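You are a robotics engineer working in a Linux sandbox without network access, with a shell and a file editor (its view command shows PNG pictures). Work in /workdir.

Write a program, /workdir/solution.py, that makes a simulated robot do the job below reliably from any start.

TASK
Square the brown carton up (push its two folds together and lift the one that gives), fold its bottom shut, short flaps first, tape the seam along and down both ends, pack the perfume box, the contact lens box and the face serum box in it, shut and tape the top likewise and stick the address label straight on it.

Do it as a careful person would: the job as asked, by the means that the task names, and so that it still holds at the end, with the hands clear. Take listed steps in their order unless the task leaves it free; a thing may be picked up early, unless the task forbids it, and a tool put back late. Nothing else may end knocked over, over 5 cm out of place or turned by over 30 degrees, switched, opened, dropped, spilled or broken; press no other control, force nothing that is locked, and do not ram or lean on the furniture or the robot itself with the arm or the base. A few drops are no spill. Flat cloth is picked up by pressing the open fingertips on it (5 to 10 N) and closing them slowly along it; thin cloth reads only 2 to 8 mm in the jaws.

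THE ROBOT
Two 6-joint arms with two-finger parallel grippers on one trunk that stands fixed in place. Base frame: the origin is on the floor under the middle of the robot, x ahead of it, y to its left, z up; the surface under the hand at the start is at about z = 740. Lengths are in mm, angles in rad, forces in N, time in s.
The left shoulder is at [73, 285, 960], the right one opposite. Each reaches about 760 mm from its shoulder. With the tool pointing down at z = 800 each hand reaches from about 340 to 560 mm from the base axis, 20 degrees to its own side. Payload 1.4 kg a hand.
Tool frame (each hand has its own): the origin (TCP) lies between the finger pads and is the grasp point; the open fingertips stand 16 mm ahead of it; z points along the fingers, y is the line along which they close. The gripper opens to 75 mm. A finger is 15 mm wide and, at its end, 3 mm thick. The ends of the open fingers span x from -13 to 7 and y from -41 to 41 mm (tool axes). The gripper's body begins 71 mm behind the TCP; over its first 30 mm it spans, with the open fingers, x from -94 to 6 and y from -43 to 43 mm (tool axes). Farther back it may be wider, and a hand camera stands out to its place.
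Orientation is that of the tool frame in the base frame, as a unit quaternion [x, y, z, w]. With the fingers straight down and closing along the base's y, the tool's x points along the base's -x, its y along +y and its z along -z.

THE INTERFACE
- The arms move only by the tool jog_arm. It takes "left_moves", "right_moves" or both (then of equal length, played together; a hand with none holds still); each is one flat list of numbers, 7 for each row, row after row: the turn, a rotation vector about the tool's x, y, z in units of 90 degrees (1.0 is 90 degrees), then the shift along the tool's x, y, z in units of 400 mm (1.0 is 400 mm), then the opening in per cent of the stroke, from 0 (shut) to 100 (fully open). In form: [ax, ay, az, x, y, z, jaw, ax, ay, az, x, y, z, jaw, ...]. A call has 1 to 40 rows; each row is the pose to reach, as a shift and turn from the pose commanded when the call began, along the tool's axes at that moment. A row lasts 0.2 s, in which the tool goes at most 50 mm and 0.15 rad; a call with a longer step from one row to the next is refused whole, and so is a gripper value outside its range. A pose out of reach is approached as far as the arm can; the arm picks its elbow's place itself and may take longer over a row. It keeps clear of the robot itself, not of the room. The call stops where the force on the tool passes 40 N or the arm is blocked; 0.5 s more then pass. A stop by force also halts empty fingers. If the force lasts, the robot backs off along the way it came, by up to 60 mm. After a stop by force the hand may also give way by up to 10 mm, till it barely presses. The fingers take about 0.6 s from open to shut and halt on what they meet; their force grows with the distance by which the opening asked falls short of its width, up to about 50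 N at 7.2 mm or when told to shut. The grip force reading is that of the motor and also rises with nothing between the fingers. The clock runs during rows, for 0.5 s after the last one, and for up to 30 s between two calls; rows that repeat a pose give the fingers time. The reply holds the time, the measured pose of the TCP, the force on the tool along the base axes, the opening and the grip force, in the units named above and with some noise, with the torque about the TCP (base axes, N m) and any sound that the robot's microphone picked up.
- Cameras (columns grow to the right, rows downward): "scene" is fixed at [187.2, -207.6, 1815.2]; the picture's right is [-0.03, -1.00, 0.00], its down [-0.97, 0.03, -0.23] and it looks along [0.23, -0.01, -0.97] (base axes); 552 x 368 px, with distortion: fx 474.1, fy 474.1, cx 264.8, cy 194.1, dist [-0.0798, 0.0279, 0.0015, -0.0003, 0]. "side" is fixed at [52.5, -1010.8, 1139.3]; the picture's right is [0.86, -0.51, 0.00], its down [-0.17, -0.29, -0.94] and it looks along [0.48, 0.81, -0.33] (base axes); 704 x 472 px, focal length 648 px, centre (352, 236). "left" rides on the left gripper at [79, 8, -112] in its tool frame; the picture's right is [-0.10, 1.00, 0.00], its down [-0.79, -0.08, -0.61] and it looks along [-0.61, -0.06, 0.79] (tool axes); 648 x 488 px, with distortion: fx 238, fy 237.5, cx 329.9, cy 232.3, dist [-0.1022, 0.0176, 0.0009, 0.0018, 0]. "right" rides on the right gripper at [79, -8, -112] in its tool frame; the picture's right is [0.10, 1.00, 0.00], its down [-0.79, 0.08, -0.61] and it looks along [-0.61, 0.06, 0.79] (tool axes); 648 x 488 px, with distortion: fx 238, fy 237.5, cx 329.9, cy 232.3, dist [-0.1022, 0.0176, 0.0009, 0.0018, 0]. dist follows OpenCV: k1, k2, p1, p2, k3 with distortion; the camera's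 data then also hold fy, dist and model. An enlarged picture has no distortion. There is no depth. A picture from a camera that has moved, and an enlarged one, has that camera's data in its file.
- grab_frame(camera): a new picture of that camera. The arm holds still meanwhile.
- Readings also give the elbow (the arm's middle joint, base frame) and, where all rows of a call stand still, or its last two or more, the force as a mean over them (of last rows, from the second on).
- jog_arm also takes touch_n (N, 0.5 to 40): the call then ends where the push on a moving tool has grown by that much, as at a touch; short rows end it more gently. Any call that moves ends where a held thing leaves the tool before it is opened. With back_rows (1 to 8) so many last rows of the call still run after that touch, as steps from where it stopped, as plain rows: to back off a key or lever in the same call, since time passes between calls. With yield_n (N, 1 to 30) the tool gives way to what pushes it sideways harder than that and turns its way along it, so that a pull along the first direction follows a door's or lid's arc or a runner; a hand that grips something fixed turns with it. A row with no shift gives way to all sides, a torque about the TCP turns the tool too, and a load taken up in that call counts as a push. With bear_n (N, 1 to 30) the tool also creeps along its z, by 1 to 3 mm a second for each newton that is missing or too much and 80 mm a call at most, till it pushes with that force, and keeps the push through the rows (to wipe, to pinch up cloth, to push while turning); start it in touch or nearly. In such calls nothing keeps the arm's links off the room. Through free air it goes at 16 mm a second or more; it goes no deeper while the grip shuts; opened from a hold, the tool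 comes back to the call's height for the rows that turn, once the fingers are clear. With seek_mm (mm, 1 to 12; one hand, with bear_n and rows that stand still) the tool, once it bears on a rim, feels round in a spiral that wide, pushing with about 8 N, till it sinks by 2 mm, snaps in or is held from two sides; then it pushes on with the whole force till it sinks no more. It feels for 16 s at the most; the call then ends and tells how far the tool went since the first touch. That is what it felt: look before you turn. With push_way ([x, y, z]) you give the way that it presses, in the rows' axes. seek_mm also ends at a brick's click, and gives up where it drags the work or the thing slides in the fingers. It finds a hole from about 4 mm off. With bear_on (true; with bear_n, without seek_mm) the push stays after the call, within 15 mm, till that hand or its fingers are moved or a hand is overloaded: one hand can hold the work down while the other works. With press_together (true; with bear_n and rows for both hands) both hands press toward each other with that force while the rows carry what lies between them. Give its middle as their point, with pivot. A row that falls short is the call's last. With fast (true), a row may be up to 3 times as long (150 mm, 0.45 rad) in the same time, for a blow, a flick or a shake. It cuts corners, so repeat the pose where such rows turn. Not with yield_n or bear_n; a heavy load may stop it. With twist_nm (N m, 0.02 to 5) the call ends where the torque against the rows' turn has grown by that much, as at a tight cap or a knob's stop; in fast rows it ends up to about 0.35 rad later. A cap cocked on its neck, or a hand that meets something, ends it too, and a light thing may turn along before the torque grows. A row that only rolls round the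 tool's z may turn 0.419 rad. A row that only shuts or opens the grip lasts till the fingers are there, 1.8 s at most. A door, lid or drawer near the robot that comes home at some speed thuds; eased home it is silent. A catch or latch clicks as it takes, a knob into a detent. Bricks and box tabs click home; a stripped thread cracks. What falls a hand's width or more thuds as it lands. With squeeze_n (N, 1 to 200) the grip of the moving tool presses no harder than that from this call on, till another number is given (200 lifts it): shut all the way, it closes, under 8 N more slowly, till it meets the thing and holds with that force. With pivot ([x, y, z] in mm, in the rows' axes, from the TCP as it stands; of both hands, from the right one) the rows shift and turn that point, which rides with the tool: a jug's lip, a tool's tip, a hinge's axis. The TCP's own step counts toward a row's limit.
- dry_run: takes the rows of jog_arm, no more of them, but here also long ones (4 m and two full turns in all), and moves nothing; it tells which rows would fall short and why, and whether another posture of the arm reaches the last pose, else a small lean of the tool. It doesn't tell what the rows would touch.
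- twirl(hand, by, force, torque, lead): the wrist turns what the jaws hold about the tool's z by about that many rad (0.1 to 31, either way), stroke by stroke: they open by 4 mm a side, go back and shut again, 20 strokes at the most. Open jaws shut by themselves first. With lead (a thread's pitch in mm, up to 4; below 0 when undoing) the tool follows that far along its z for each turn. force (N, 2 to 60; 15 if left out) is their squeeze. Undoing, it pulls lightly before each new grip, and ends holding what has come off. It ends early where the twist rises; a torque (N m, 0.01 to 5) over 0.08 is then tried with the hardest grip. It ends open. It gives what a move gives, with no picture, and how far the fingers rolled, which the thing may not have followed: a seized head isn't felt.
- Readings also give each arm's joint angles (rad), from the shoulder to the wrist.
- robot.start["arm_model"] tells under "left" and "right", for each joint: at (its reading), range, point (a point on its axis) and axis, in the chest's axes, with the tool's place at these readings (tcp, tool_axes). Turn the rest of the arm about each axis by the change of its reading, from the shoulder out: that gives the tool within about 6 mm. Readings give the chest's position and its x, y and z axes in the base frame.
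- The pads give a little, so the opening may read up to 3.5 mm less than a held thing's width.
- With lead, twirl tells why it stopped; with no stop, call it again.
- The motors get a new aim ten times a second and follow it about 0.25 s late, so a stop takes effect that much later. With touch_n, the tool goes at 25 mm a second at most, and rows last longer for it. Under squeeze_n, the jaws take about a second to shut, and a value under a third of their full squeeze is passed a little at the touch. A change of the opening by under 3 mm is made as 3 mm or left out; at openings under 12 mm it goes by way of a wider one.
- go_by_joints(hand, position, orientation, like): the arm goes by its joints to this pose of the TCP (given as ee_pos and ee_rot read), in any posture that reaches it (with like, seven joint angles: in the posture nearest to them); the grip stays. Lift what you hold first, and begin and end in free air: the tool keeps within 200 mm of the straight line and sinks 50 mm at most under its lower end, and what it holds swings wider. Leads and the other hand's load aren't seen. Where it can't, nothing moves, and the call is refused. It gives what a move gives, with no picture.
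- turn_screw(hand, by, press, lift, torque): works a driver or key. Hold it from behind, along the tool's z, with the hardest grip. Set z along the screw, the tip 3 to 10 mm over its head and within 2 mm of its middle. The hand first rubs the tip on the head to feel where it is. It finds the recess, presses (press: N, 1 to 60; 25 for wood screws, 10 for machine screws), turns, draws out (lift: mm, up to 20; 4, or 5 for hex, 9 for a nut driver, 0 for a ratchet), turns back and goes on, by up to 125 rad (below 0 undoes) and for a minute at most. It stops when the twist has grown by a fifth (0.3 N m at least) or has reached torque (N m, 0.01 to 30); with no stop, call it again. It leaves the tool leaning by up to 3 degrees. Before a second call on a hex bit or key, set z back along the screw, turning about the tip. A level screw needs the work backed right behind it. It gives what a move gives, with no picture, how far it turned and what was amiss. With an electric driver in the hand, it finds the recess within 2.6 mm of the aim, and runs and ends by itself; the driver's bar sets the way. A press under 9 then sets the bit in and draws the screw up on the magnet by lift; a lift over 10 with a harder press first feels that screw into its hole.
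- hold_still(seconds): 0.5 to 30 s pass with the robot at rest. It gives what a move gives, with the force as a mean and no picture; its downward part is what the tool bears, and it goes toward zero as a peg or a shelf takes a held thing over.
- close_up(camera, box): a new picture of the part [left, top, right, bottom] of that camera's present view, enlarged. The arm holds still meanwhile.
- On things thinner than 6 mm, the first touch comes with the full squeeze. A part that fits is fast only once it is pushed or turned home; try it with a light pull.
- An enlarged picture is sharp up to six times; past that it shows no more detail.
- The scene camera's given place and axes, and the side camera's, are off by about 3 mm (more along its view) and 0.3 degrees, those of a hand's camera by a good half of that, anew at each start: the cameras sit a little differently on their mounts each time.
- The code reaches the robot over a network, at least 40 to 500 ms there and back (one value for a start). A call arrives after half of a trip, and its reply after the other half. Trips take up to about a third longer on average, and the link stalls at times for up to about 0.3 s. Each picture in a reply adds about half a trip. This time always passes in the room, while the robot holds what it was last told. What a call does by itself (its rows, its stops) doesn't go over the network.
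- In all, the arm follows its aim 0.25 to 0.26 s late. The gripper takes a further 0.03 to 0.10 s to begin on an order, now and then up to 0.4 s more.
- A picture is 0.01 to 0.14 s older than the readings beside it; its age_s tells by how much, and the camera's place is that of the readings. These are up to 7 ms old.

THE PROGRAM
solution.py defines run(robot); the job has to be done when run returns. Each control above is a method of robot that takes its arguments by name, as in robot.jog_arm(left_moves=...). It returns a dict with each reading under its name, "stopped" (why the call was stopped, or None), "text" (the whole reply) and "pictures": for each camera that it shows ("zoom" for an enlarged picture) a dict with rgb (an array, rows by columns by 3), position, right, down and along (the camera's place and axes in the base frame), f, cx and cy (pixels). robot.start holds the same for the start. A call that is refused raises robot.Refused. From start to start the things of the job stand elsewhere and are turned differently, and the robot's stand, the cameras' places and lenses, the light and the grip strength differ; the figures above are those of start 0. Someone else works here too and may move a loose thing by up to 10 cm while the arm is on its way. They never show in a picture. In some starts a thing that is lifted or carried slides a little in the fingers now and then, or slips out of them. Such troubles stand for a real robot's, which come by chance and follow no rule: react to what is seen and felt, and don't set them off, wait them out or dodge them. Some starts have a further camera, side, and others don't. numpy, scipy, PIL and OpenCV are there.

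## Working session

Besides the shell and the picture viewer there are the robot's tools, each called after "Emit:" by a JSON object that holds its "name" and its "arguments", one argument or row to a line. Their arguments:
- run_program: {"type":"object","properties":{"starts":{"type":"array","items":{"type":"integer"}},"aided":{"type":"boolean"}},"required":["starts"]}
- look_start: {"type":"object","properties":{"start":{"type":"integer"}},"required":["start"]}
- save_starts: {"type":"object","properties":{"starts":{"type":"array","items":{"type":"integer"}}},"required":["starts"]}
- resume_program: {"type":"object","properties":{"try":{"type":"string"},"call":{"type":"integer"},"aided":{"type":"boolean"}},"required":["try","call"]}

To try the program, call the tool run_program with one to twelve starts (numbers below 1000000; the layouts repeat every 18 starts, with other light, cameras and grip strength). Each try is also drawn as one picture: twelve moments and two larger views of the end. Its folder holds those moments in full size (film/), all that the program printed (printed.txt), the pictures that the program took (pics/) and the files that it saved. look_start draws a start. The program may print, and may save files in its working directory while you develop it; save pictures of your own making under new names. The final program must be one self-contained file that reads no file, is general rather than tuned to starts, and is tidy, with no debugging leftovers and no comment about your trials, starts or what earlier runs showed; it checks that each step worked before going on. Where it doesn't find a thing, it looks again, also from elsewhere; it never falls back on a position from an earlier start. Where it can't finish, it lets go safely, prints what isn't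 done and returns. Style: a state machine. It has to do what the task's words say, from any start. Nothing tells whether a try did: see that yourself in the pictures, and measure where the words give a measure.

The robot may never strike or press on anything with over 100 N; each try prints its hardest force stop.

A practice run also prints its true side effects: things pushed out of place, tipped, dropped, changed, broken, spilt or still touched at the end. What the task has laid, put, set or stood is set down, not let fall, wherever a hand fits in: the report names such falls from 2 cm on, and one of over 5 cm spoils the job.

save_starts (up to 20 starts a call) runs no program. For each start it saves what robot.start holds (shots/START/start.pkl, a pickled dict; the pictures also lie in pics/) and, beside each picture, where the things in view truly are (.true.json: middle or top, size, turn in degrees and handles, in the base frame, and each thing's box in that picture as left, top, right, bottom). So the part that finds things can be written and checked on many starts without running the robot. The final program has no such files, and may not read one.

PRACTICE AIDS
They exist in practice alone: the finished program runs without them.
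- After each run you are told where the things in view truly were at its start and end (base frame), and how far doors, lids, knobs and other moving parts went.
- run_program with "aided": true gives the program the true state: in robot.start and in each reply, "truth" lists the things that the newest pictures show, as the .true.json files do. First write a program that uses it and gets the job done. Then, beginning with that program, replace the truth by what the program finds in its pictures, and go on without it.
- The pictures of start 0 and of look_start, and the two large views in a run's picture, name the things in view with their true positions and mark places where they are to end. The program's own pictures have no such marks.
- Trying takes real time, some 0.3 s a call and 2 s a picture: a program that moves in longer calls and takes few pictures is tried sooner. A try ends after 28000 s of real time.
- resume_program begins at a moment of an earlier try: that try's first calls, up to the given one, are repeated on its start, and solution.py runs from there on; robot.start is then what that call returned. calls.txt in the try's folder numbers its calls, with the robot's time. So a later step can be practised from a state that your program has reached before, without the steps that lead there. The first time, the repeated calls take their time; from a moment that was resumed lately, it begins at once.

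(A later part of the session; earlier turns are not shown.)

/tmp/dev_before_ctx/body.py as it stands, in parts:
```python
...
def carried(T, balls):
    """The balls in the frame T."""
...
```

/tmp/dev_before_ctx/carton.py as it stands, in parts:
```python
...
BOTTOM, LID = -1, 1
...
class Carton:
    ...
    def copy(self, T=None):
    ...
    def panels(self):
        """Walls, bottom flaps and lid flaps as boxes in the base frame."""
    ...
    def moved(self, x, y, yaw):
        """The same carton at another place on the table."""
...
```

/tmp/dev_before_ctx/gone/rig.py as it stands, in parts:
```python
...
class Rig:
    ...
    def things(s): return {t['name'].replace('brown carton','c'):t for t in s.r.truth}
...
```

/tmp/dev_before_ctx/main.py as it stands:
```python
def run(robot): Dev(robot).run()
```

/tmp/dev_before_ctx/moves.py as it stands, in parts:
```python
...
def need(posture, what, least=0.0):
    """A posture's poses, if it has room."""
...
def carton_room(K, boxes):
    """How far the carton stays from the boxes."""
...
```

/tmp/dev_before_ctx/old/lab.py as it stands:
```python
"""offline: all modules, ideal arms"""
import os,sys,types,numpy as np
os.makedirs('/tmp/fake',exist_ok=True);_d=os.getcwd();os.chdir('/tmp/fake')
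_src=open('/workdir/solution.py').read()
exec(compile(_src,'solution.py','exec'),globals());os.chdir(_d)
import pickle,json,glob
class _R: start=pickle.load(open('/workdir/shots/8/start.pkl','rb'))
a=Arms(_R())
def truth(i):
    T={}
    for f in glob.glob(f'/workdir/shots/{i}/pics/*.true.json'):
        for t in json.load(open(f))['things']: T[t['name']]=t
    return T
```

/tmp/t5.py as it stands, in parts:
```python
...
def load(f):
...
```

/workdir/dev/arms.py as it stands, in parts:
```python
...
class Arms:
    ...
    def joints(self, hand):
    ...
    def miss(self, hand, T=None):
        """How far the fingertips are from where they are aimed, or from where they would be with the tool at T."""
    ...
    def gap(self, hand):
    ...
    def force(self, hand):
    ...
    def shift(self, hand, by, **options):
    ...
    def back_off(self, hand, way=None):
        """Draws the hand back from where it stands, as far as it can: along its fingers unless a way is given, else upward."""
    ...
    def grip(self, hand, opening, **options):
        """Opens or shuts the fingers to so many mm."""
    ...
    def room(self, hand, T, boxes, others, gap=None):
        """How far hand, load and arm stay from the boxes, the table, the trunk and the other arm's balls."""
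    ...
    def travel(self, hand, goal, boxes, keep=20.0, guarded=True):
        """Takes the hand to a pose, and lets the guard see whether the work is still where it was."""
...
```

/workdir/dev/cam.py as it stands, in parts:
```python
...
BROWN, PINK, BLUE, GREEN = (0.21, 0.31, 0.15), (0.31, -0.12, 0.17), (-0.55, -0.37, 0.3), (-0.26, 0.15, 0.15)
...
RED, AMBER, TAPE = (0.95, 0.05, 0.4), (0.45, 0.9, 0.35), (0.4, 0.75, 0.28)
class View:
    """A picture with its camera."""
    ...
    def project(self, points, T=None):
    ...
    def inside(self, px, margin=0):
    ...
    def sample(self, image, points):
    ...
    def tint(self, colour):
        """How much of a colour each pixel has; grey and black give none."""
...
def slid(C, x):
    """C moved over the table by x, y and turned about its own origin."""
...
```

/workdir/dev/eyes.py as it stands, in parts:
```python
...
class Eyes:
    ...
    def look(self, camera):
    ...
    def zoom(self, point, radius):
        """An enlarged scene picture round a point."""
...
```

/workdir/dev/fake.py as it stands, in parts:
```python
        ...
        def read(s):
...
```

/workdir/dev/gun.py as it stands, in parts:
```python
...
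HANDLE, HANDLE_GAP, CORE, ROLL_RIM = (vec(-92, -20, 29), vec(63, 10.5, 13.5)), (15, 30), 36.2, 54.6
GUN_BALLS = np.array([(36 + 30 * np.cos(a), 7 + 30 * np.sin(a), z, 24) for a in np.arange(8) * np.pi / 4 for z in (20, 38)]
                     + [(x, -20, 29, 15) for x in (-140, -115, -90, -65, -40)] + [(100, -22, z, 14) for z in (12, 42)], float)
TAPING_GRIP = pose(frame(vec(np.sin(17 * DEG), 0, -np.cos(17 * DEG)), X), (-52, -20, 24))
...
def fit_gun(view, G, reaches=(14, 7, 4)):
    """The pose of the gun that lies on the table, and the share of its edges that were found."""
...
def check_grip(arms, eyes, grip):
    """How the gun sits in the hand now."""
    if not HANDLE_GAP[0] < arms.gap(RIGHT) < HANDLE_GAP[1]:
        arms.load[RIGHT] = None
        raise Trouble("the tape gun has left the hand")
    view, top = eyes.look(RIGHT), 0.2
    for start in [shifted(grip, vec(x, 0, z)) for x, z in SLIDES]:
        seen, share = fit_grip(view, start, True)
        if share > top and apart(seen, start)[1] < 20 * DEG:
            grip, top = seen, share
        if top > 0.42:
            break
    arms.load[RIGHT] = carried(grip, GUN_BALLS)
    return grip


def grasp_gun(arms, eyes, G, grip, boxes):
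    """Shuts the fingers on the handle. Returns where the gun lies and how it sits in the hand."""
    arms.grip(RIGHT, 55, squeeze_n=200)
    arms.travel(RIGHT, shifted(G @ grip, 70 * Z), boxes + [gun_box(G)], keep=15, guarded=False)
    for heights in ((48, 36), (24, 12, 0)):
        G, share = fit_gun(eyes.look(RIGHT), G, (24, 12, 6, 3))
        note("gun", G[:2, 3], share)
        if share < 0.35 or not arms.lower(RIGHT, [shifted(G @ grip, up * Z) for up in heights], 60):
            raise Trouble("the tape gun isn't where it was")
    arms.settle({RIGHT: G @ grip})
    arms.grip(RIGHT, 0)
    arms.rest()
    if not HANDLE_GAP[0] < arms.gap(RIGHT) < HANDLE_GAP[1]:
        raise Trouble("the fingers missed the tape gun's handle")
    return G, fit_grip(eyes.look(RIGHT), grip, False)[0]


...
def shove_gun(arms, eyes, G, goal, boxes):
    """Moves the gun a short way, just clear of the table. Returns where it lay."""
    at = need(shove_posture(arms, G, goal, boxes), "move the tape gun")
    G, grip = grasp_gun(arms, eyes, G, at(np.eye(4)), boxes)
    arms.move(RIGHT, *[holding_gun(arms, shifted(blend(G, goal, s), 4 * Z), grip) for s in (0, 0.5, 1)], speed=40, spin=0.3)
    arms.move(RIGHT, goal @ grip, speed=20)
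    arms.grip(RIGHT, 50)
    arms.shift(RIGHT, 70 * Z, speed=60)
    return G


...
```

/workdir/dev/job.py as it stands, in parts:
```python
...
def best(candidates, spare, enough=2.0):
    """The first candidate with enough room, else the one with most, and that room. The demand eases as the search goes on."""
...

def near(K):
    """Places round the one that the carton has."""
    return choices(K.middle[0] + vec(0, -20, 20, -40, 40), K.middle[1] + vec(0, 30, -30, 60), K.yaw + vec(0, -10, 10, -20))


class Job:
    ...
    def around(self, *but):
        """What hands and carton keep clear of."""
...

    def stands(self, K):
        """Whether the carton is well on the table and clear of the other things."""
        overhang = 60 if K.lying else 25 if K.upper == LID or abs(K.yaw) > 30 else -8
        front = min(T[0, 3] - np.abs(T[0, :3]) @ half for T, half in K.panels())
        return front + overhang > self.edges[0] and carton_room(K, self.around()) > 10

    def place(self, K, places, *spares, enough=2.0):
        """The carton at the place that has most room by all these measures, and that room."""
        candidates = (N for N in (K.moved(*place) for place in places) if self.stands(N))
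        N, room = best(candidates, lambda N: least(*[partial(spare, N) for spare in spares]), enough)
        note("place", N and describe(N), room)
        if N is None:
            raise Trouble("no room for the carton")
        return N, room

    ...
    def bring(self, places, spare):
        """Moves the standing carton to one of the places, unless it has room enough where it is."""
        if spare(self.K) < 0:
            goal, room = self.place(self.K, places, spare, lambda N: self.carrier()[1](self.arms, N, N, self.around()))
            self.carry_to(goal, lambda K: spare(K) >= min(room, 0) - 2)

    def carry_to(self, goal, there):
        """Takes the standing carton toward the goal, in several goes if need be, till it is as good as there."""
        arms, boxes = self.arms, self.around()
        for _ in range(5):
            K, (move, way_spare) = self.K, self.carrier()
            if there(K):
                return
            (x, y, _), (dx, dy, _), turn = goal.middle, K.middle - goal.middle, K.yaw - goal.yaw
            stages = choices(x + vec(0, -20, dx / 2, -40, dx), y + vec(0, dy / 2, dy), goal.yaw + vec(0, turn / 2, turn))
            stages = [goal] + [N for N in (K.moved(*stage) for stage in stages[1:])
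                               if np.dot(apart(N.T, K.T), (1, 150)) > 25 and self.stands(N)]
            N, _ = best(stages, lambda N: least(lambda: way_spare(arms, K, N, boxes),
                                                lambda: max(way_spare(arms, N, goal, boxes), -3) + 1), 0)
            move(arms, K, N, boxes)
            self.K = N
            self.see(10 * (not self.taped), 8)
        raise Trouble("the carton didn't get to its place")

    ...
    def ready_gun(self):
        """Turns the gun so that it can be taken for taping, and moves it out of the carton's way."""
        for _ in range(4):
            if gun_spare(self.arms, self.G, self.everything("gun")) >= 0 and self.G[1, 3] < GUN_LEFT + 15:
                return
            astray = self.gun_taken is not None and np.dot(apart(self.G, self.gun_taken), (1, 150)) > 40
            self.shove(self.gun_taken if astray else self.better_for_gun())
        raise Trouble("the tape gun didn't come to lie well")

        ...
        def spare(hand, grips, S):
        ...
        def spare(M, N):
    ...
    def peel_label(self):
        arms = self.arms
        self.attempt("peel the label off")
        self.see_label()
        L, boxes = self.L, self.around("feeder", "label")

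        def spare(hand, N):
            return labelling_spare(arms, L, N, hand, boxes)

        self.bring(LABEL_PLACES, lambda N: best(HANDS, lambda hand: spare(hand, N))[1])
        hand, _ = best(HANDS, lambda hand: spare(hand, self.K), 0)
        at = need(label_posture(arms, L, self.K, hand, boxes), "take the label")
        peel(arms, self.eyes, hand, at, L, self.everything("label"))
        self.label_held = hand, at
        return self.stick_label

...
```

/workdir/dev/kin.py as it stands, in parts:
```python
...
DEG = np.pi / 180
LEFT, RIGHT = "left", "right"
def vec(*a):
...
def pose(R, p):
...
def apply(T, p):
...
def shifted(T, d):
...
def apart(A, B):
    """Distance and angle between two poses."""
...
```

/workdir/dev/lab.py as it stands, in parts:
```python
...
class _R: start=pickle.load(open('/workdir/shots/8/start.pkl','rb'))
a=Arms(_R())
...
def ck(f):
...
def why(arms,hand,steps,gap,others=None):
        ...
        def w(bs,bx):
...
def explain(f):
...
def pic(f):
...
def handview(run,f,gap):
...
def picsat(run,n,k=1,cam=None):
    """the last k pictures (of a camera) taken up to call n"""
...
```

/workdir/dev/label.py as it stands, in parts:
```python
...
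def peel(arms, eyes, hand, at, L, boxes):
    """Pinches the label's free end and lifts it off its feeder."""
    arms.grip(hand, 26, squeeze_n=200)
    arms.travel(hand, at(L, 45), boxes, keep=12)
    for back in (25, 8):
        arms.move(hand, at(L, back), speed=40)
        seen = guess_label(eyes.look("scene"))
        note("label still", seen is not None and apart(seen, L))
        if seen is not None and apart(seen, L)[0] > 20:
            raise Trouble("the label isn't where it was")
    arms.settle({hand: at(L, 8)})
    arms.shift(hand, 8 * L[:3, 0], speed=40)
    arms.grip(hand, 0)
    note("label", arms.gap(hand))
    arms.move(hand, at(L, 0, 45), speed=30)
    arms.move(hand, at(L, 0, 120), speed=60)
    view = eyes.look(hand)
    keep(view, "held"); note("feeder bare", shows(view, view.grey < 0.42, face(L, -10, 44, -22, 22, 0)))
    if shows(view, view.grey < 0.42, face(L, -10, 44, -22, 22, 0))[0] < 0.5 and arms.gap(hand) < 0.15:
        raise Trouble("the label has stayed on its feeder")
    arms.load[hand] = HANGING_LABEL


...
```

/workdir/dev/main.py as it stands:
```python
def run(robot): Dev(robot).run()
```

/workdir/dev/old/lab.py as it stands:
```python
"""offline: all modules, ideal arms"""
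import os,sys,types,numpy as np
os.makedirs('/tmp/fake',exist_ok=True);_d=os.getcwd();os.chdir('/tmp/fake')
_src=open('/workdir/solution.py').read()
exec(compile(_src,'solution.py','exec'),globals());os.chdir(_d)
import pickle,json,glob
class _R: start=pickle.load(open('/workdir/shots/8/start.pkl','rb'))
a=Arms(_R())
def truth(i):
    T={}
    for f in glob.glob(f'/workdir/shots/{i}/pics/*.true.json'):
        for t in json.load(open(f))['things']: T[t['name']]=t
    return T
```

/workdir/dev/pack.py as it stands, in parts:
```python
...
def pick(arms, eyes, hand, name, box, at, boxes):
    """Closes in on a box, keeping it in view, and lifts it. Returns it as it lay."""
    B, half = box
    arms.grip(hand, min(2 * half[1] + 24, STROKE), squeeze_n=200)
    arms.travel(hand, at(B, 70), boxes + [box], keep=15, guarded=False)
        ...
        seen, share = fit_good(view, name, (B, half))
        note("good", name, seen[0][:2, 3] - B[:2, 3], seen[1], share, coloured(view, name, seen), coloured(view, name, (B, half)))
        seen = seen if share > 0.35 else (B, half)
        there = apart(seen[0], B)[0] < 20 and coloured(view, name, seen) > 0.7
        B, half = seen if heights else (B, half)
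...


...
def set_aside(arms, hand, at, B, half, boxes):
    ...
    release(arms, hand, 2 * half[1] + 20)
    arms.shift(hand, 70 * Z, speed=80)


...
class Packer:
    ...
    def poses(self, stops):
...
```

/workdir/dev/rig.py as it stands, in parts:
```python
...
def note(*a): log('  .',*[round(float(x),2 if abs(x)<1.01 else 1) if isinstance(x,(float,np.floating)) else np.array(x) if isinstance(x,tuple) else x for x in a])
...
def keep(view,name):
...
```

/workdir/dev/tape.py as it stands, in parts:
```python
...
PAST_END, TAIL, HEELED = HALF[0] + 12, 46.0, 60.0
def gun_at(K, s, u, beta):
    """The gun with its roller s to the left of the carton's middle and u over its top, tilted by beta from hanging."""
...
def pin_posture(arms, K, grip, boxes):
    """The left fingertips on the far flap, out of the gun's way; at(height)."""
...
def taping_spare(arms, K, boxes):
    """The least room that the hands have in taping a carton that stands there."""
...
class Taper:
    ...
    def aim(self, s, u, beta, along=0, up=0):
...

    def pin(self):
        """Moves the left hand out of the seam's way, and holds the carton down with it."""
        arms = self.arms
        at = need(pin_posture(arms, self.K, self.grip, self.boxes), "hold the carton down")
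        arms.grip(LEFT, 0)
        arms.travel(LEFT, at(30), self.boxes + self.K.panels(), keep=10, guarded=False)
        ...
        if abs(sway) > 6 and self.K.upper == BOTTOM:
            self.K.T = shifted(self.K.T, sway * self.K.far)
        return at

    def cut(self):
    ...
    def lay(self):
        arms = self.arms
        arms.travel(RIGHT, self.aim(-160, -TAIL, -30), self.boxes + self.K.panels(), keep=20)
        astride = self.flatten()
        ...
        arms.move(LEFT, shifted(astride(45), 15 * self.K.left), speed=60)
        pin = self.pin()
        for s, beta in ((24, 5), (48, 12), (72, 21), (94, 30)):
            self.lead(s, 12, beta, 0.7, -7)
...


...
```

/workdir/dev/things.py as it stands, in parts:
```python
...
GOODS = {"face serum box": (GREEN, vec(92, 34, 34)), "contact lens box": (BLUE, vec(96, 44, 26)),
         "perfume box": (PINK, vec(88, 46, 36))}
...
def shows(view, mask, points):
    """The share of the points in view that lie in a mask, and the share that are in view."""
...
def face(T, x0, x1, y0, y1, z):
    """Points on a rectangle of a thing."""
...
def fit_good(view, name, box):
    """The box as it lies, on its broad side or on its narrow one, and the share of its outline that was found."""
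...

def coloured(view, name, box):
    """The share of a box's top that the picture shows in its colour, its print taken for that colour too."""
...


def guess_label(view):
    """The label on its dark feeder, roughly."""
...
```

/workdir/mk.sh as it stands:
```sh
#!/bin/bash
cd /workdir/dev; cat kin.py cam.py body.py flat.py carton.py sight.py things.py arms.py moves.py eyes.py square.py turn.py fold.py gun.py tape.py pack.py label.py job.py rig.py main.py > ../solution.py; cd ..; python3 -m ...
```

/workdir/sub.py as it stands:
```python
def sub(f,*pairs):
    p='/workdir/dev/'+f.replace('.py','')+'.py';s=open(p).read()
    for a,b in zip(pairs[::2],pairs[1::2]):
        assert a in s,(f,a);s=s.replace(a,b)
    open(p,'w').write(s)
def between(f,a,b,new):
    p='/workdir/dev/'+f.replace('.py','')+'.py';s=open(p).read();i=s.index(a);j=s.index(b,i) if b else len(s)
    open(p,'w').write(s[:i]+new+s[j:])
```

View /tmp/a.png

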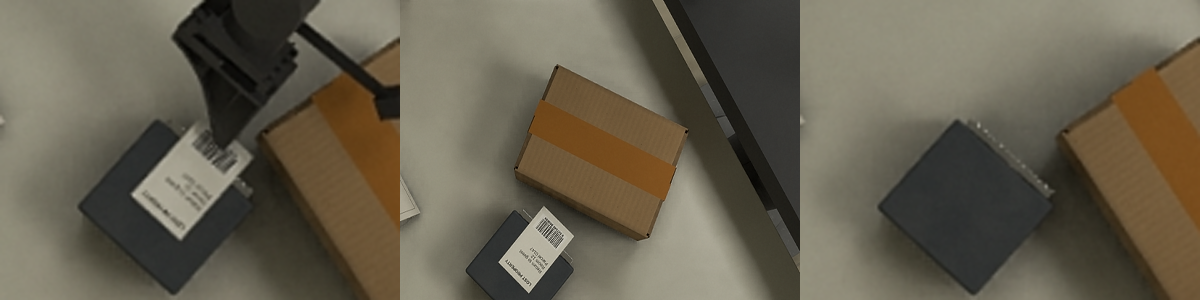

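```bash
cd /workdir && grep "label on\|slant\|  . label 0\|  . label -" runs/08[56]*/log.txt | sed 's/runs.//; s/.log.txt:  . / /' | paste - - - | awk '{print $1,$2,$3,$7,$8,$9,$10,$11,$12,$NF}' | cut -c1-90; cat > /tmp/t.py <<'E'
exec(open('/workdir/dev/lab.py').read())
R='/workdir/runs/086_start'
J=ck(R+'72/peel_label_1044.ck');L=J.L
ims=[]
v=View(pic(picsat(R+'72',1061,8,'zoom')[0]),white=np.ones(3)*150)
for f in picsat(R+'72',1045,3,'zoom'):
    v=View(pic(f),white=np.ones(3)*150)
    if v.inside(v.project(apply(L,(-40,0,0)))): w=v
P=apply(L,np.array([(x,y,0) for y in np.arange(-70,70,.5) for x in np.arange(-60,40,.5)])).reshape(280,200,3)
im=w.sample(w.rgb,P).copy()
for x in (-50,-40,-30): im[:12,int((x+60)*2)]=(255,0,0)
h=cv2.imread(glob.glob(R+'36/v*held.png')[0])[:,:,::-1];h2=cv2.imread(glob.glob(R+'62/v*held.png')[0])[:,:,::-1]
cv2.imwrite('/tmp/a.png',np.hstack([cv2.resize(im,(300,420)),cv2.resize(h,(558,420)),cv2.resize(h2,(558,420))])[:,:,::-1])
E
python3 /tmp/t.py
```

```text
085_start38 label 0.2 [3.5 2.8 0. ] 1.0 085_start38 0.69
085_start42 label 0.1 [5.5 7. 0. ] 1.0 085_start42 0.29
085_start45 label 0.0 [10.7 -3.6 0. ] 1.0 085_start45 0.52
085_start68 label 0.3 [7.3 2.6 0. ] 1.0 085_start68 0.07
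085_start70 label 0.2 [ 4.7 -1.8 0. ] 1.0 0.77
086_start36 label 0.4 [-2.6 2.5 0. ] 1.0 086_start36 0.84
086_start40 label 0.4 [4. 3. 0.] 1.0 086_start40 slant 0.23
086_start62 label 0.4 [4.5 2.2 0. ] 1.0 086_start62 0.36
086_start75 label 0.4 [-0.6 -1.3 0. ] 1.0 086_start75 0.9
086_start77 label 0.2 [10.4 -0.7 0. ] 1.0 086_start77 0.18
086_start81 label 0.0 [ 7.8 -6.8 0. ] 1.0 0.47
```

View /tmp/a.png

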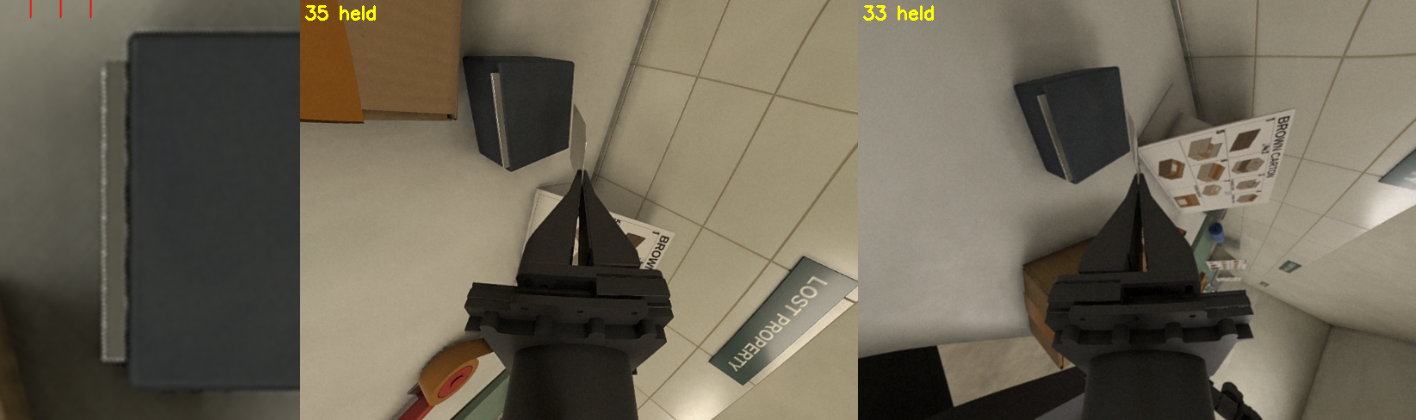

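```bash
cd /workdir && cat > /tmp/t.py <<'E'
exec(open('/workdir/dev/lab.py').read())
R='/workdir/runs/086_start'
J=ck(R+'66/tape_401.ck');A=J.arms;K=J.K;K.flaps[K.upper][::2]=45*DEG;boxes=J.around('gun')
for x in (385,405,425):
    print(x,[[round(taping_spare(A,K.moved(x,y,w),boxes)) for w in (32,38,43,48)] for y in (-80,-140,-200,-235)])
K=K.moved(425,-140,38);A.load[RIGHT]=carried(TAPING_GRIP, GUN_BALLS)
stops = ((-160, -45, -30), (-PAST_END, -TAIL, -30), (-PAST_END, 25, -15), (0, 12, 0),(PAST_END + 10, 15, 50), (PAST_END - 25, -TAIL, HEELED))
why(A,RIGHT,[(gun_at(K,*s)@TAPING_GRIP,boxes,[]) for s in stops],22)
explain(lambda:pin_posture(A,K,TAPING_GRIP,boxes))
E
python3 /tmp/t.py
```

```text
385 [[-33, -9, -2, -22], [-10, 6, -2, -22], [-66, -10, -2, -54], [-83, -59, -55, -81]]
405 [[-35, -13, -22, -42], [-58, 0, -22, -42], [-82, -58, -22, -66], [-98, -74, -65, -92]]
425 [[-56, -20, -42, -60], [-74, -20, -42, -60], [-98, -20, -53, -79], [-114, -51, -77, -104]]
  0 reach 40 j4 avoid -12(box0,ball72) touch 142(box0,ball63) own 164 
  1 reach 44 j4 avoid 12(box0,ball72) touch 141(box0,ball63) own 166 
  2 reach 61 j4 avoid 30(box0,ball60) touch 223(box0,ball62) own 174 
  3 reach 108 j2 avoid 119(box0,ball60) touch 219(box0,ball62) own 174 
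  4 reach 61 j4 avoid 242(box5,ball77) touch 230(box0,ball62) own 67 
  5 reach 57 j4 avoid 196(box5,ball77) touch 166(box0,ball63) own 69 
left ((40, 45, 45, -90),) -32.3
  0 reach -32 j3 avoid 32(box0,ball57) touch 229(box0,ball0) own 183 6
  1 reach 13 j3 avoid 32(box0,ball57) touch 187(box0,ball0) own 184 1
```

```bash
cd /workdir && cat > /tmp/e.py <<'E'
from sub import *
between('things','def coloured(view, name, box):','def guess_label(','''def coloured(view, colour, T, half):
    """The share of a box, as far as it is in view, that the picture shows in a hue; small print on it doesn't count."""
    mask = cv2.morphologyEx((view.tint(colour) > 0.35 * view.grey).astype(np.uint8), cv2.MORPH_CLOSE, np.ones((15, 15)))
    a, b, c = half - 3
    return shows(view, mask, np.vstack([face(T, -a, a, -b, b, z) for z in (-c, 0, c)]))[0]


''')
sub('pack','share, coloured(view, name, seen), coloured(view, name, (B, half)))','share, coloured(view, GOODS[name][0], *seen), coloured(view, GOODS[name][0], B, half))',
'coloured(view, name, seen) > 0.7','coloured(view, GOODS[name][0], *seen) > (0.7 if heights else 0.5)',
'''    arms.shift(hand, 70 * Z, speed=80)
''','''    arms.back_off(hand, Z)
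''')
sub('gun','''        G, share = fit_gun(eyes.look(RIGHT), G, (24, 12, 6, 3))
        note("gun", G[:2, 3], share)
        if share < 0.35 or not arms.lower''','''        view = eyes.look(RIGHT)
        seen, share = fit_gun(view, G, (24, 12, 6, 3))
        G = seen if share > 0.2 else G
        there = coloured(view, RED, G @ pose(np.eye(3), HANDLE[0]), HANDLE[1]) > 0.75
        note("gun", G[:2, 3], share, coloured(view, RED, G @ pose(np.eye(3), HANDLE[0]), HANDLE[1]))
        if not there or not arms.lower''','''    arms.grip(RIGHT, 50)
    arms.shift(RIGHT, 70 * Z, speed=60)''','''    arms.grip(RIGHT, 50)
    arms.back_off(RIGHT, Z)''','''    arms.load[RIGHT] = None
    arms.shift(RIGHT, 70 * Z, speed=60)''','''    arms.load[RIGHT] = None
    arms.back_off(RIGHT, Z)''')
between('job','    def stands(self, K):','        N, room = best(candidates','''    def overhang(self, K):
        return self.edges[0] - min(T[0, 3] - np.abs(T[0, :3]) @ half for T, half in K.panels())

    def stands(self, K):
        """Whether the carton is on the table, but for its flaps or a corner, and clear of the other things."""
        allowed = 60 if K.lying else 50 if abs(K.yaw) > 30 else 25 if K.upper == LID else -8
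        return self.overhang(K) < allowed and carton_room(K, self.around()) > 10

    def place(self, K, places, *spares, enough=2.0):
        """The carton at the place that has most room by all these measures, and that room."""
        candidates = sorted(filter(self.stands, (K.moved(*place) for place in places)), key=lambda N: not N.lying and self.overhang(N) > 25)
''')
sub('job','spare(K) >= min(room, 0) - 2)','spare(K) >= min(room - 2, 0))','            if there(K):\n','            if there(K) or offset(K.T, goal.T) < 8:\n',
'np.dot(apart(N.T, K.T), (1, 150)) > 25','offset(N.T, K.T) > 25','np.dot(apart(self.G, self.gun_taken), (1, 150)) > 40','offset(self.G, self.gun_taken) > 40',
'''def near(K):''','''def offset(A, B):
    """How far a thing of the carton's size moves between two poses."""
    return np.dot(apart(A, B), (1, 150))


def near(K):''','"take the label")','"take the label", -2)')
sub('tape','''    def pin(self):
        """Moves the left hand out of the seam's way, and holds the carton down with it."""
        arms = self.arms
        at = need(pin_posture(arms, self.K, self.grip, self.boxes), "hold the carton down")
''','''    def pin(self, at):
        """Moves the left hand out of the seam's way, and holds the carton down with it."""
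        arms = self.arms
''','''            self.K.T = shifted(self.K.T, sway * self.K.far)
        return at
''','''            self.K.T = shifted(self.K.T, sway * self.K.far)
''','''        pin = self.pin()
''','''        self.pin(pin)
''','''        arms.travel(RIGHT, self.aim(-160, -TAIL, -30)''','''        pin = need(pin_posture(arms, self.K, self.grip, self.boxes), "hold the carton down", -4)
        arms.travel(RIGHT, self.aim(-160, -TAIL, -30)''')
sub('label','''    arms.grip(hand, 0)
    note("label", arms.gap(hand))''','''    note("before", arms.miss(hand, at(L)), arms.force(hand), arms.joints(hand) / DEG); keep(eyes.look(hand), "pinch"); keep(eyes.zoom(L[:3, 3], 130), "pinch")
    try: arms.grip(hand, 0)
    finally: note("after", arms.miss(hand, at(L)), arms.force(hand), arms.gap(hand)); keep(eyes.look(hand), "pinch"); keep(eyes.zoom(L[:3, 3], 130), "pinch")''')
E
PYTHONPATH=. python3 /tmp/e.py; echo 'def run(robot): Dev(robot,"tidy",("086_start72",1007)).run()' > dev/main.py; ./mk.sh; cat > /tmp/t.py <<'E'
exec(open('/workdir/dev/lab.py').read())
R='/workdir/runs/086_start'
for s,n,G in ((89,136,(477.2,-694.8,12)),(69,857,(501.7,-503.5,73)),(72,839,(426.4,-631.2,None))):
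    for f in picsat(R+str(s),n,2,'right'):
        v,T=handview(R+str(s),f,55);J=ck(sorted(glob.glob(R+f'{s}/*.ck'),key=lambda f:abs(int(f[:-3].split('_')[-1])-n-8))[0])
        g,sh=fit_gun(v,J.G,(24,12,6,3));print(s,round(sh,2),*[round(coloured(v,RED,slid(g,vec(*d,1e-9))@pose(np.eye(3),HANDLE[0]),HANDLE[1]),2) for d in ((0,0),(0,15),(40,0),(-40,0))])
J=ck(R+'47/pack_5*.ck');B=J.goods['contact lens box']
for f in picsat(R+'47',506,3,'left'):
    v,T=handview(R+'47',f,66)
    b,sh=fit_good(v,'contact lens box',B);B=b if sh>.35 else B;print(round(sh,2),coloured(v,BLUE,*B))
E
python3 /tmp/t.py
```

```text
89 0.57 1.0 0.75 0.88 0.9
89 0.3 1.0 0.95 0.97 0.97
69 0.38 1.0 0.96 0.0 0.0
69 0.32 1.0 0.94 0.0 0.0
72 0.46 1.0 0.4 0.28 0.28
72 0.27 0.99 0.43 0.19 0.29
0.48 0.9761904761904762
0.46 0.9603174603174603
0.26 0.4166666666666667
```

```bash
cd /workdir && sed -i 's/> (0.7 if heights else 0.5)/> (0.7 if heights else 0.25)/' dev/pack.py && ./mk.sh && python3 -c "import ast;ast.parse(open('solution.py').read())" && tail -1 solution.py
```

```text
def run(robot): Dev(robot,"tidy",("086_start72",1007)).run()
```

Emit:
{"name": "resume_program", "arguments": {
  "try": "086_start72",
  "call": 1007,
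  "aided": true
}}

```text
start 72: the program ran to its end; ended at 1979 s after 38 calls; force stops 1, the hardest at 48 N; side effects: lp label is still touched; picture: runs/087_start72/film.png
truly, at the start (base frame, mm): brown carton middle [452.0, -280.0, 742.0], turned -75.0 degrees; perfume box middle [316.0, 31.0, 758.0], turned -53.0 degrees; brown carton inside top [409.0, -292.0, 818.0], turned -75.0 degrees; contact lens box middle [225.0, -164.0, 753.0], turned 95.0 degrees; face serum box middle [253.0, 154.0, 757.0], turned -68.0 degrees; address label middle [507.0, -85.0, 815.0], turned -71.0 degrees; brown carton left bottom flap middle [362.0, -273.0, 748.0], turned to 0.0 degrees (shut 90.0, open 0.0); brown carton front bottom flap middle [366.0, -303.0, 742.0], turned to 0.1 degrees (shut 90.0, open 0.0); brown carton left wall middle [444.0, -251.0, 748.0], turned to 2.0 degrees (shut 90.0, open 0.0); brown carton back bottom flap middle [405.0, -448.0, 751.0], turned to 0.0 degrees (shut 90.0, open 0.0); brown carton right bottom flap middle [417.0, -476.0, 744.0], turned to -0.0 degrees (shut 90.0, open 0.0); brown carton back wall middle [491.0, -425.0, 751.0], turned to 178.0 degrees (shut 90.0, open 0.0); brown carton left top flap middle [526.0, -229.0, 748.0], turned to 0.0 degrees (shut 90.0, open 0.0); brown carton front top flap middle [538.0, -257.0, 742.0], turned to 0.0 degrees (shut 90.0, open 0.0); brown carton back top flap middle [577.0, -402.0, 751.0], turned to -0.1 degrees (shut 90.0, open 0.0); label feeder middle [539.0, -74.0, 777.0], turned -71.0 degrees
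truly, at the end (base frame, mm): brown carton middle [427.0, 18.0, 792.0], turned -86.0 degrees; perfume box middle [357.0, -1.0, 765.0], turned 97.0 degrees; brown carton inside top [350.0, 12.0, 748.0], turned -86.0 degrees; contact lens box middle [301.0, -10.0, 760.0], turned 93.0 degrees; face serum box middle [409.0, 5.0, 764.0], turned 94.0 degrees; address label middle [514.0, -82.0, 825.0], turned -71.0 degrees; label feeder middle [539.0, -74.0, 777.0], turned -71.0 degrees; brown carton right wall middle [358.0, -95.0, 792.0], turned to 89.0 degrees (shut 90.0, open 0.0); brown carton right top flap middle [355.0, -57.0, 839.0], turned to 90.0 degrees (shut 90.0, open 0.0); brown carton front top flap middle [389.0, 15.0, 843.0], turned to 90.3 degrees (shut 90.0, open 0.0); brown carton right bottom flap middle [355.0, -57.0, 745.0], turned to 89.7 degrees (shut 90.0, open 0.0); brown carton front bottom flap middle [389.0, 15.0, 742.0], turned to 90.0 degrees (shut 90.0, open 0.0); brown carton back top flap middle [312.0, 7.0, 843.0], turned to 90.2 degrees (shut 90.0, open 0.0); brown carton back bottom flap middle [312.0, 7.0, 742.0], turned to 90.0 degrees (shut 90.0, open 0.0); brown carton left top flap middle [346.0, 80.0, 839.0], turned to 90.0 degrees (shut 90.0, open 0.0); brown carton back wall middle [274.0, 5.0, 792.0], turned to 91.0 degrees (shut 90.0, open 0.0)
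truly, parts that move: brown carton left bottom flap turns from 90 (shut) to 0 (open) degrees: 0 at the start, 0 to 135.9 on the way, 89.7 at the end; brown carton front bottom flap turns from 90 (shut) to 0 (open) degrees: 0.1 at the start, -25 to 90.3 on the way, 90 at the end; brown carton left wall turns from 90 (shut) to 0 (open) degrees: 2 at the start, 2 to 135 on the way, 89 at the end; brown carton back bottom flap turns from 90 (shut) to 0 (open) degrees: 0 at the start, -31.1 to 90.3 on the way, 90 at the end; brown carton right bottom flap turns from 90 (shut) to 0 (open) degrees: -0 at the start, -0 to 149 on the way, 89.7 at the end; brown carton back wall turns from 90 (shut) to 0 (open) degrees: 178 at the start, 45 to 178 on the way, 91 at the end; brown carton left top flap turns from 90 (shut) to 0 (open) degrees: 0 at the start, -1.4 to 139.2 on the way, 90 at the end; brown carton front top flap turns from 90 (shut) to 0 (open) degrees: 0 at the start, -27.9 to 90.3 on the way, 90.3 at the end
```

```bash
cd /workdir; tail -8 runs/087_start72/log.txt | cut -c1-200; ./v.py 087_start72 2 560 '*pinch*' ; cat v.py | head -20
```

```text
    true 
  . label still [3.6 0. ]
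  . label still [3.6 0. ]
  . before [ 0.7 -0.2  1.6] [-3.7 -1.5  2.2] [ 22.   28.4 137.9 -37.4  94.3  91.2]
   TEXT[1041] stopped in row 1 (right hand): the force on the tool passed its limit at 48 N (the readings are from after the stop); the commanded pose is now the measured one
  . after [ 6.2  5.  16.6] [-9.  -4.   7.8] 0.4
!! peel_label stopped in row 1 (right hand): the force on the tool passed its limit at 48 N (the readings are from after the stop) ['peel', 'grip', 'play'] 1043
END 1976.8 the label, putting the tape gun back
#!/usr/bin/env python3
# v.py [run] [cols] [width] [pattern]: montage of saved v*.png of a run + log
import sys,glob,cv2,numpy as np
runs=sorted(glob.glob('/workdir/runs/*'))
r=runs[-1] if len(sys.argv)<2 or sys.argv[1]=='-' else glob.glob(f'/workdir/runs/{sys.argv[1]}_*')[0]
n=int(sys.argv[2]) if len(sys.argv)>2 else 3
w=int(sys.argv[3]) if len(sys.argv)>3 else 480
fs=sorted(glob.glob(r+'/v'+(sys.argv[4] if len(sys.argv)>4 else '')+'*.png'))
if not fs: cv2.imwrite('/tmp/a.png',np.zeros((8,8,3),np.uint8))
if fs:
    ims=[cv2.resize(cv2.imread(f),(w,w*2//3),interpolation=cv2.INTER_AREA) for f in fs]
    ims=[(255*(i/255.)**0.75).astype(np.uint8) for i in ims]
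    ims+=[np.zeros_like(ims[0])]*(-len(ims)%n)
    cv2.imwrite('/tmp/a.png',np.vstack([np.hstack(ims[i:i+n]) for i in range(0,len(ims),n)]))
if len(sys.argv)<=4: print(r);print(open(r+'/log.txt').read())Traceback (most recent call last):
  File "/workdir/./v.py", line 5, in <module>
    r=runs[-1] if len(sys.argv)<2 or sys.argv[1]=='-' else glob.glob(f'/workdir/runs/{sys.argv[1]}_*')[0]
                                                           ~~~~~~~~~~~~~~~~~~~~~~~~~~~~~~~~~~~~~~~~~~~^^^
IndexError: list index out of range
```

```bash
cd /workdir && ./v.py 087 2 600 '*pinch'
```

```text
(no output)
```

View /tmp/a.png

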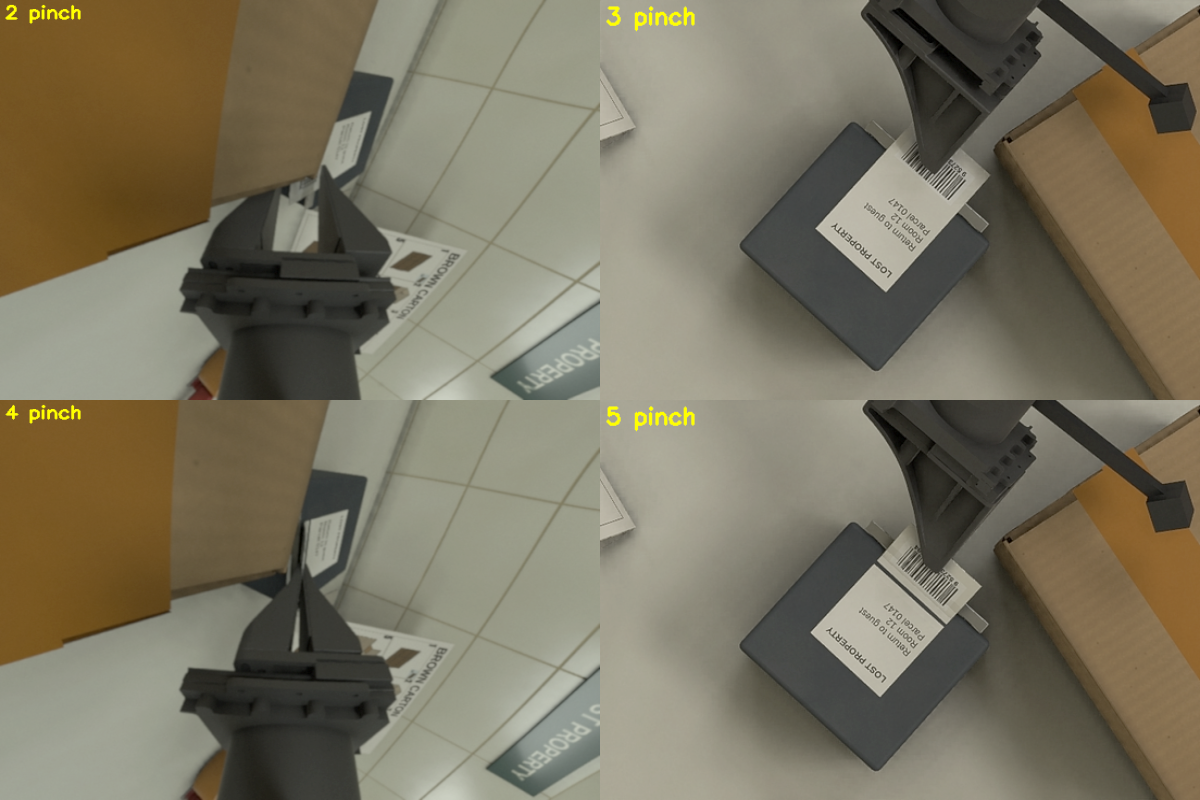

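```bash
cd /workdir; cat dev/label.py; cat dev/main.py; wc -l dev/*.py
```

```text
# ---------------------------------------------------------------- the address label

BITE, DABS = 14.0, (40, 10, -18, -42)
# The pinch's way down, as (back, height), on which the drooping end touches first and then stays.
LAYING = ((-27, 90), (-27, 62), (-17, 48), (-9, 34), (-4, 20), (-2, 10), (-2, 5))
HANGING_LABEL = np.array([(x, 0, z, 22) for x in (-15, 15) for z in (35, 60, 85)], float)


def pinching_label(L, pitch, flip, back=0, up=0):
    """The fingers over and under the label's end, pointing down by pitch."""
    R = frame(L[:3, 0] * np.cos(pitch * DEG) - Z * np.sin(pitch * DEG), flip * L[:3, 1])
    return placed(R, apply(L, (BITE - LABEL_HALF[0] - back, 0, up)))


def label_place(K, hand):
    """Where the label belongs: along the seam, on the near flap, its pinched end toward the hand."""
    return pose(frame(Z, -SIDE[hand] * K.left), K.middle - 36 * K.far + HALF[1] * Z)


def smoothing_posture(arms, L, hand, K, boxes, others, span):
    """Fingertips on the label; at(x, height)."""
    own = SIDE[hand] * K.left

    def at(option, x, up=0):
        lean, pitch, flip = option
        R = rot(K.left, -pitch * DEG) @ leaning(own, lean, flip * own)
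        return placed(R, apply(L, (x, 0, up)), (5 if flip > 0 else -8, 0, 16))

    return choose(arms, hand, at, choices((35, 25, 45, 15), (0,), (1, -1)),
                  lambda at: [(at(x, up), boxes, []) for x in span for up in (30, 0)], 40, 12, others)


def label_posture(arms, L, K, hand, boxes):
    """The pinch that peels the label off its feeder and lays it on the carton; at(label, back, height)."""
    P = label_place(K, hand)

    def at(option, label, back=0, up=0):
        return pinching_label(label, *option, back, up)

    def steps(at):
        return ([(at(L, *stop), boxes + K.panels(), [feeder_box(L)]) for stop in ((45, 0), (0, 0), (0, 120))]
                + [(at(P, *stop), boxes + [feeder_box(L)], K.panels()) for stop in (LAYING[0], LAYING[-1], (40, 10))])

    return choose(arms, hand, at, choices((30, 38, 22), (1, -1)), steps, 26, 6)


def labelling_spare(arms, L, K, hand, boxes):
    pinch, P = label_posture(arms, L, K, hand, boxes), label_place(K, hand)
    if pinch.spare < -10:
        return pinch.spare
    others = arms.balls(hand, pinch.at(P, *LAYING[-1]), 0)
    return min(pinch.spare - 1, smoothing_posture(arms, P, OTHER[hand], K, boxes + [feeder_box(L)], others, DABS[:2]).spare - 4,
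               smoothing_posture(arms, P, OTHER[hand], K, boxes + [feeder_box(L)], None, DABS[2:]).spare - 4)


def peel(arms, eyes, hand, at, L, boxes):
    """Pinches the label's free end and lifts it off its feeder."""
    arms.grip(hand, 26, squeeze_n=200)
    arms.travel(hand, at(L, 45), boxes, keep=12)
    for back in (25, 8):
        arms.move(hand, at(L, back), speed=40)
        seen = guess_label(eyes.look("scene"))
        note("label still", seen is not None and apart(seen, L))
        if seen is not None and apart(seen, L)[0] > 20:
            raise Trouble("the label isn't where it was")
    arms.settle({hand: at(L, 8)})
    arms.shift(hand, 8 * L[:3, 0], speed=40)
    note("before", arms.miss(hand, at(L)), arms.force(hand), arms.joints(hand) / DEG); keep(eyes.look(hand), "pinch"); keep(eyes.zoom(L[:3, 3], 130), "pinch")
    try: arms.grip(hand, 0)
    finally: note("after", arms.miss(hand, at(L)), arms.force(hand), arms.gap(hand)); keep(eyes.look(hand), "pinch"); keep(eyes.zoom(L[:3, 3], 130), "pinch")
    arms.move(hand, at(L, 0, 45), speed=30)
    arms.move(hand, at(L, 0, 120), speed=60)
    view = eyes.look(hand)
    keep(view, "held"); note("feeder bare", shows(view, view.grey < 0.42, face(L, -10, 44, -22, 22, 0)))
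    if shows(view, view.grey < 0.42, face(L, -10, 44, -22, 22, 0))[0] < 0.5 and arms.gap(hand) < 0.15:
        raise Trouble("the label has stayed on its feeder")
    arms.load[hand] = HANGING_LABEL


def lay_label(arms, hand, at, K, boxes):
    """Lays the pinched label down; the other hand presses it on, before and after the pinch lets go."""
    P, other, around = label_place(K, hand), OTHER[hand], boxes + K.panels()
    way = [at(P, *stop) for stop in LAYING]
    arms.travel(hand, way[0], around, keep=20)
    arms.settle({hand: way[0]})
    arms.load[hand], trim = None, arms.aim(hand) @ inv(way[0])
    arms.move(hand, *[trim @ T for T in way[1:]], speed=30)

    def dab(on, x, stay=False):
        arms.move(other, on(x, 12), on(x, 1), speed=40)
        touch_down(arms, {other: on(x)}, 7)
        if not stay:
            arms.move(other, on(x, 1), on(x, 12), speed=40)

    on = need(smoothing_posture(arms, P, other, K, boxes, arms.balls(hand), DABS[:2]), "press the label on")
    arms.grip(other, 36)
    arms.travel(other, on(DABS[0], 30), around, keep=12, guarded=False)
    dab(on, DABS[0])
    dab(on, DABS[1], stay=True)
    arms.shift(hand, 4 * Z, jaws={hand: 16})
    arms.rest()
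    arms.shift(hand, -40 * P[:3, 0], speed=30)
    arms.shift(hand, 50 * Z)
    arms.travel(hand, PARK[hand], around, guarded=False)
    arms.move(other, on(DABS[1], 1), on(DABS[1], 30), speed=40)
    on = need(smoothing_posture(arms, P, other, K, boxes, None, DABS[2:]), "press the label on")
    arms.travel(other, on(DABS[2], 30), around, keep=12, guarded=False)
    for x in DABS[2:]:
        dab(on, x)
    arms.move(other, on(DABS[-1], 40))


def label_slant(view, K, hand):
    """By how many degrees the label on the carton is askew, or None if the picture shows none there."""
    (a, b), P = LABEL_HALF, label_place(K, hand)
    solid = cv2.morphologyEx(view.grey, cv2.MORPH_CLOSE, np.ones((7, 7), np.uint8))
    L, share = fit_label(view, P, solid, ((-a, -b), (a, -b), (a, b), (-a, b), (-a, -b)))
    note("label on", difference(P, L)[3:], share); keep(view, "label")
    return apart(P, L)[1] / DEG if share > 0.4 else None
def run(robot): Dev(robot,"tidy",("086_start72",1007)).run()
   294 dev/arms.py
    62 dev/body.py
   231 dev/cam.py
    97 dev/carton.py
   122 dev/eyes.py
    70 dev/fake.py
    37 dev/flat.py
   199 dev/fold.py
   144 dev/gun.py
   599 dev/job.py
   131 dev/kin.py
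    50 dev/lab.py
   120 dev/label.py
     1 dev/main.py
    75 dev/moves.py
   155 dev/pack.py
    85 dev/rig.py
   157 dev/sight.py
   191 dev/square.py
   180 dev/tape.py
    93 dev/things.py
   169 dev/turn.py
  3262 total
```

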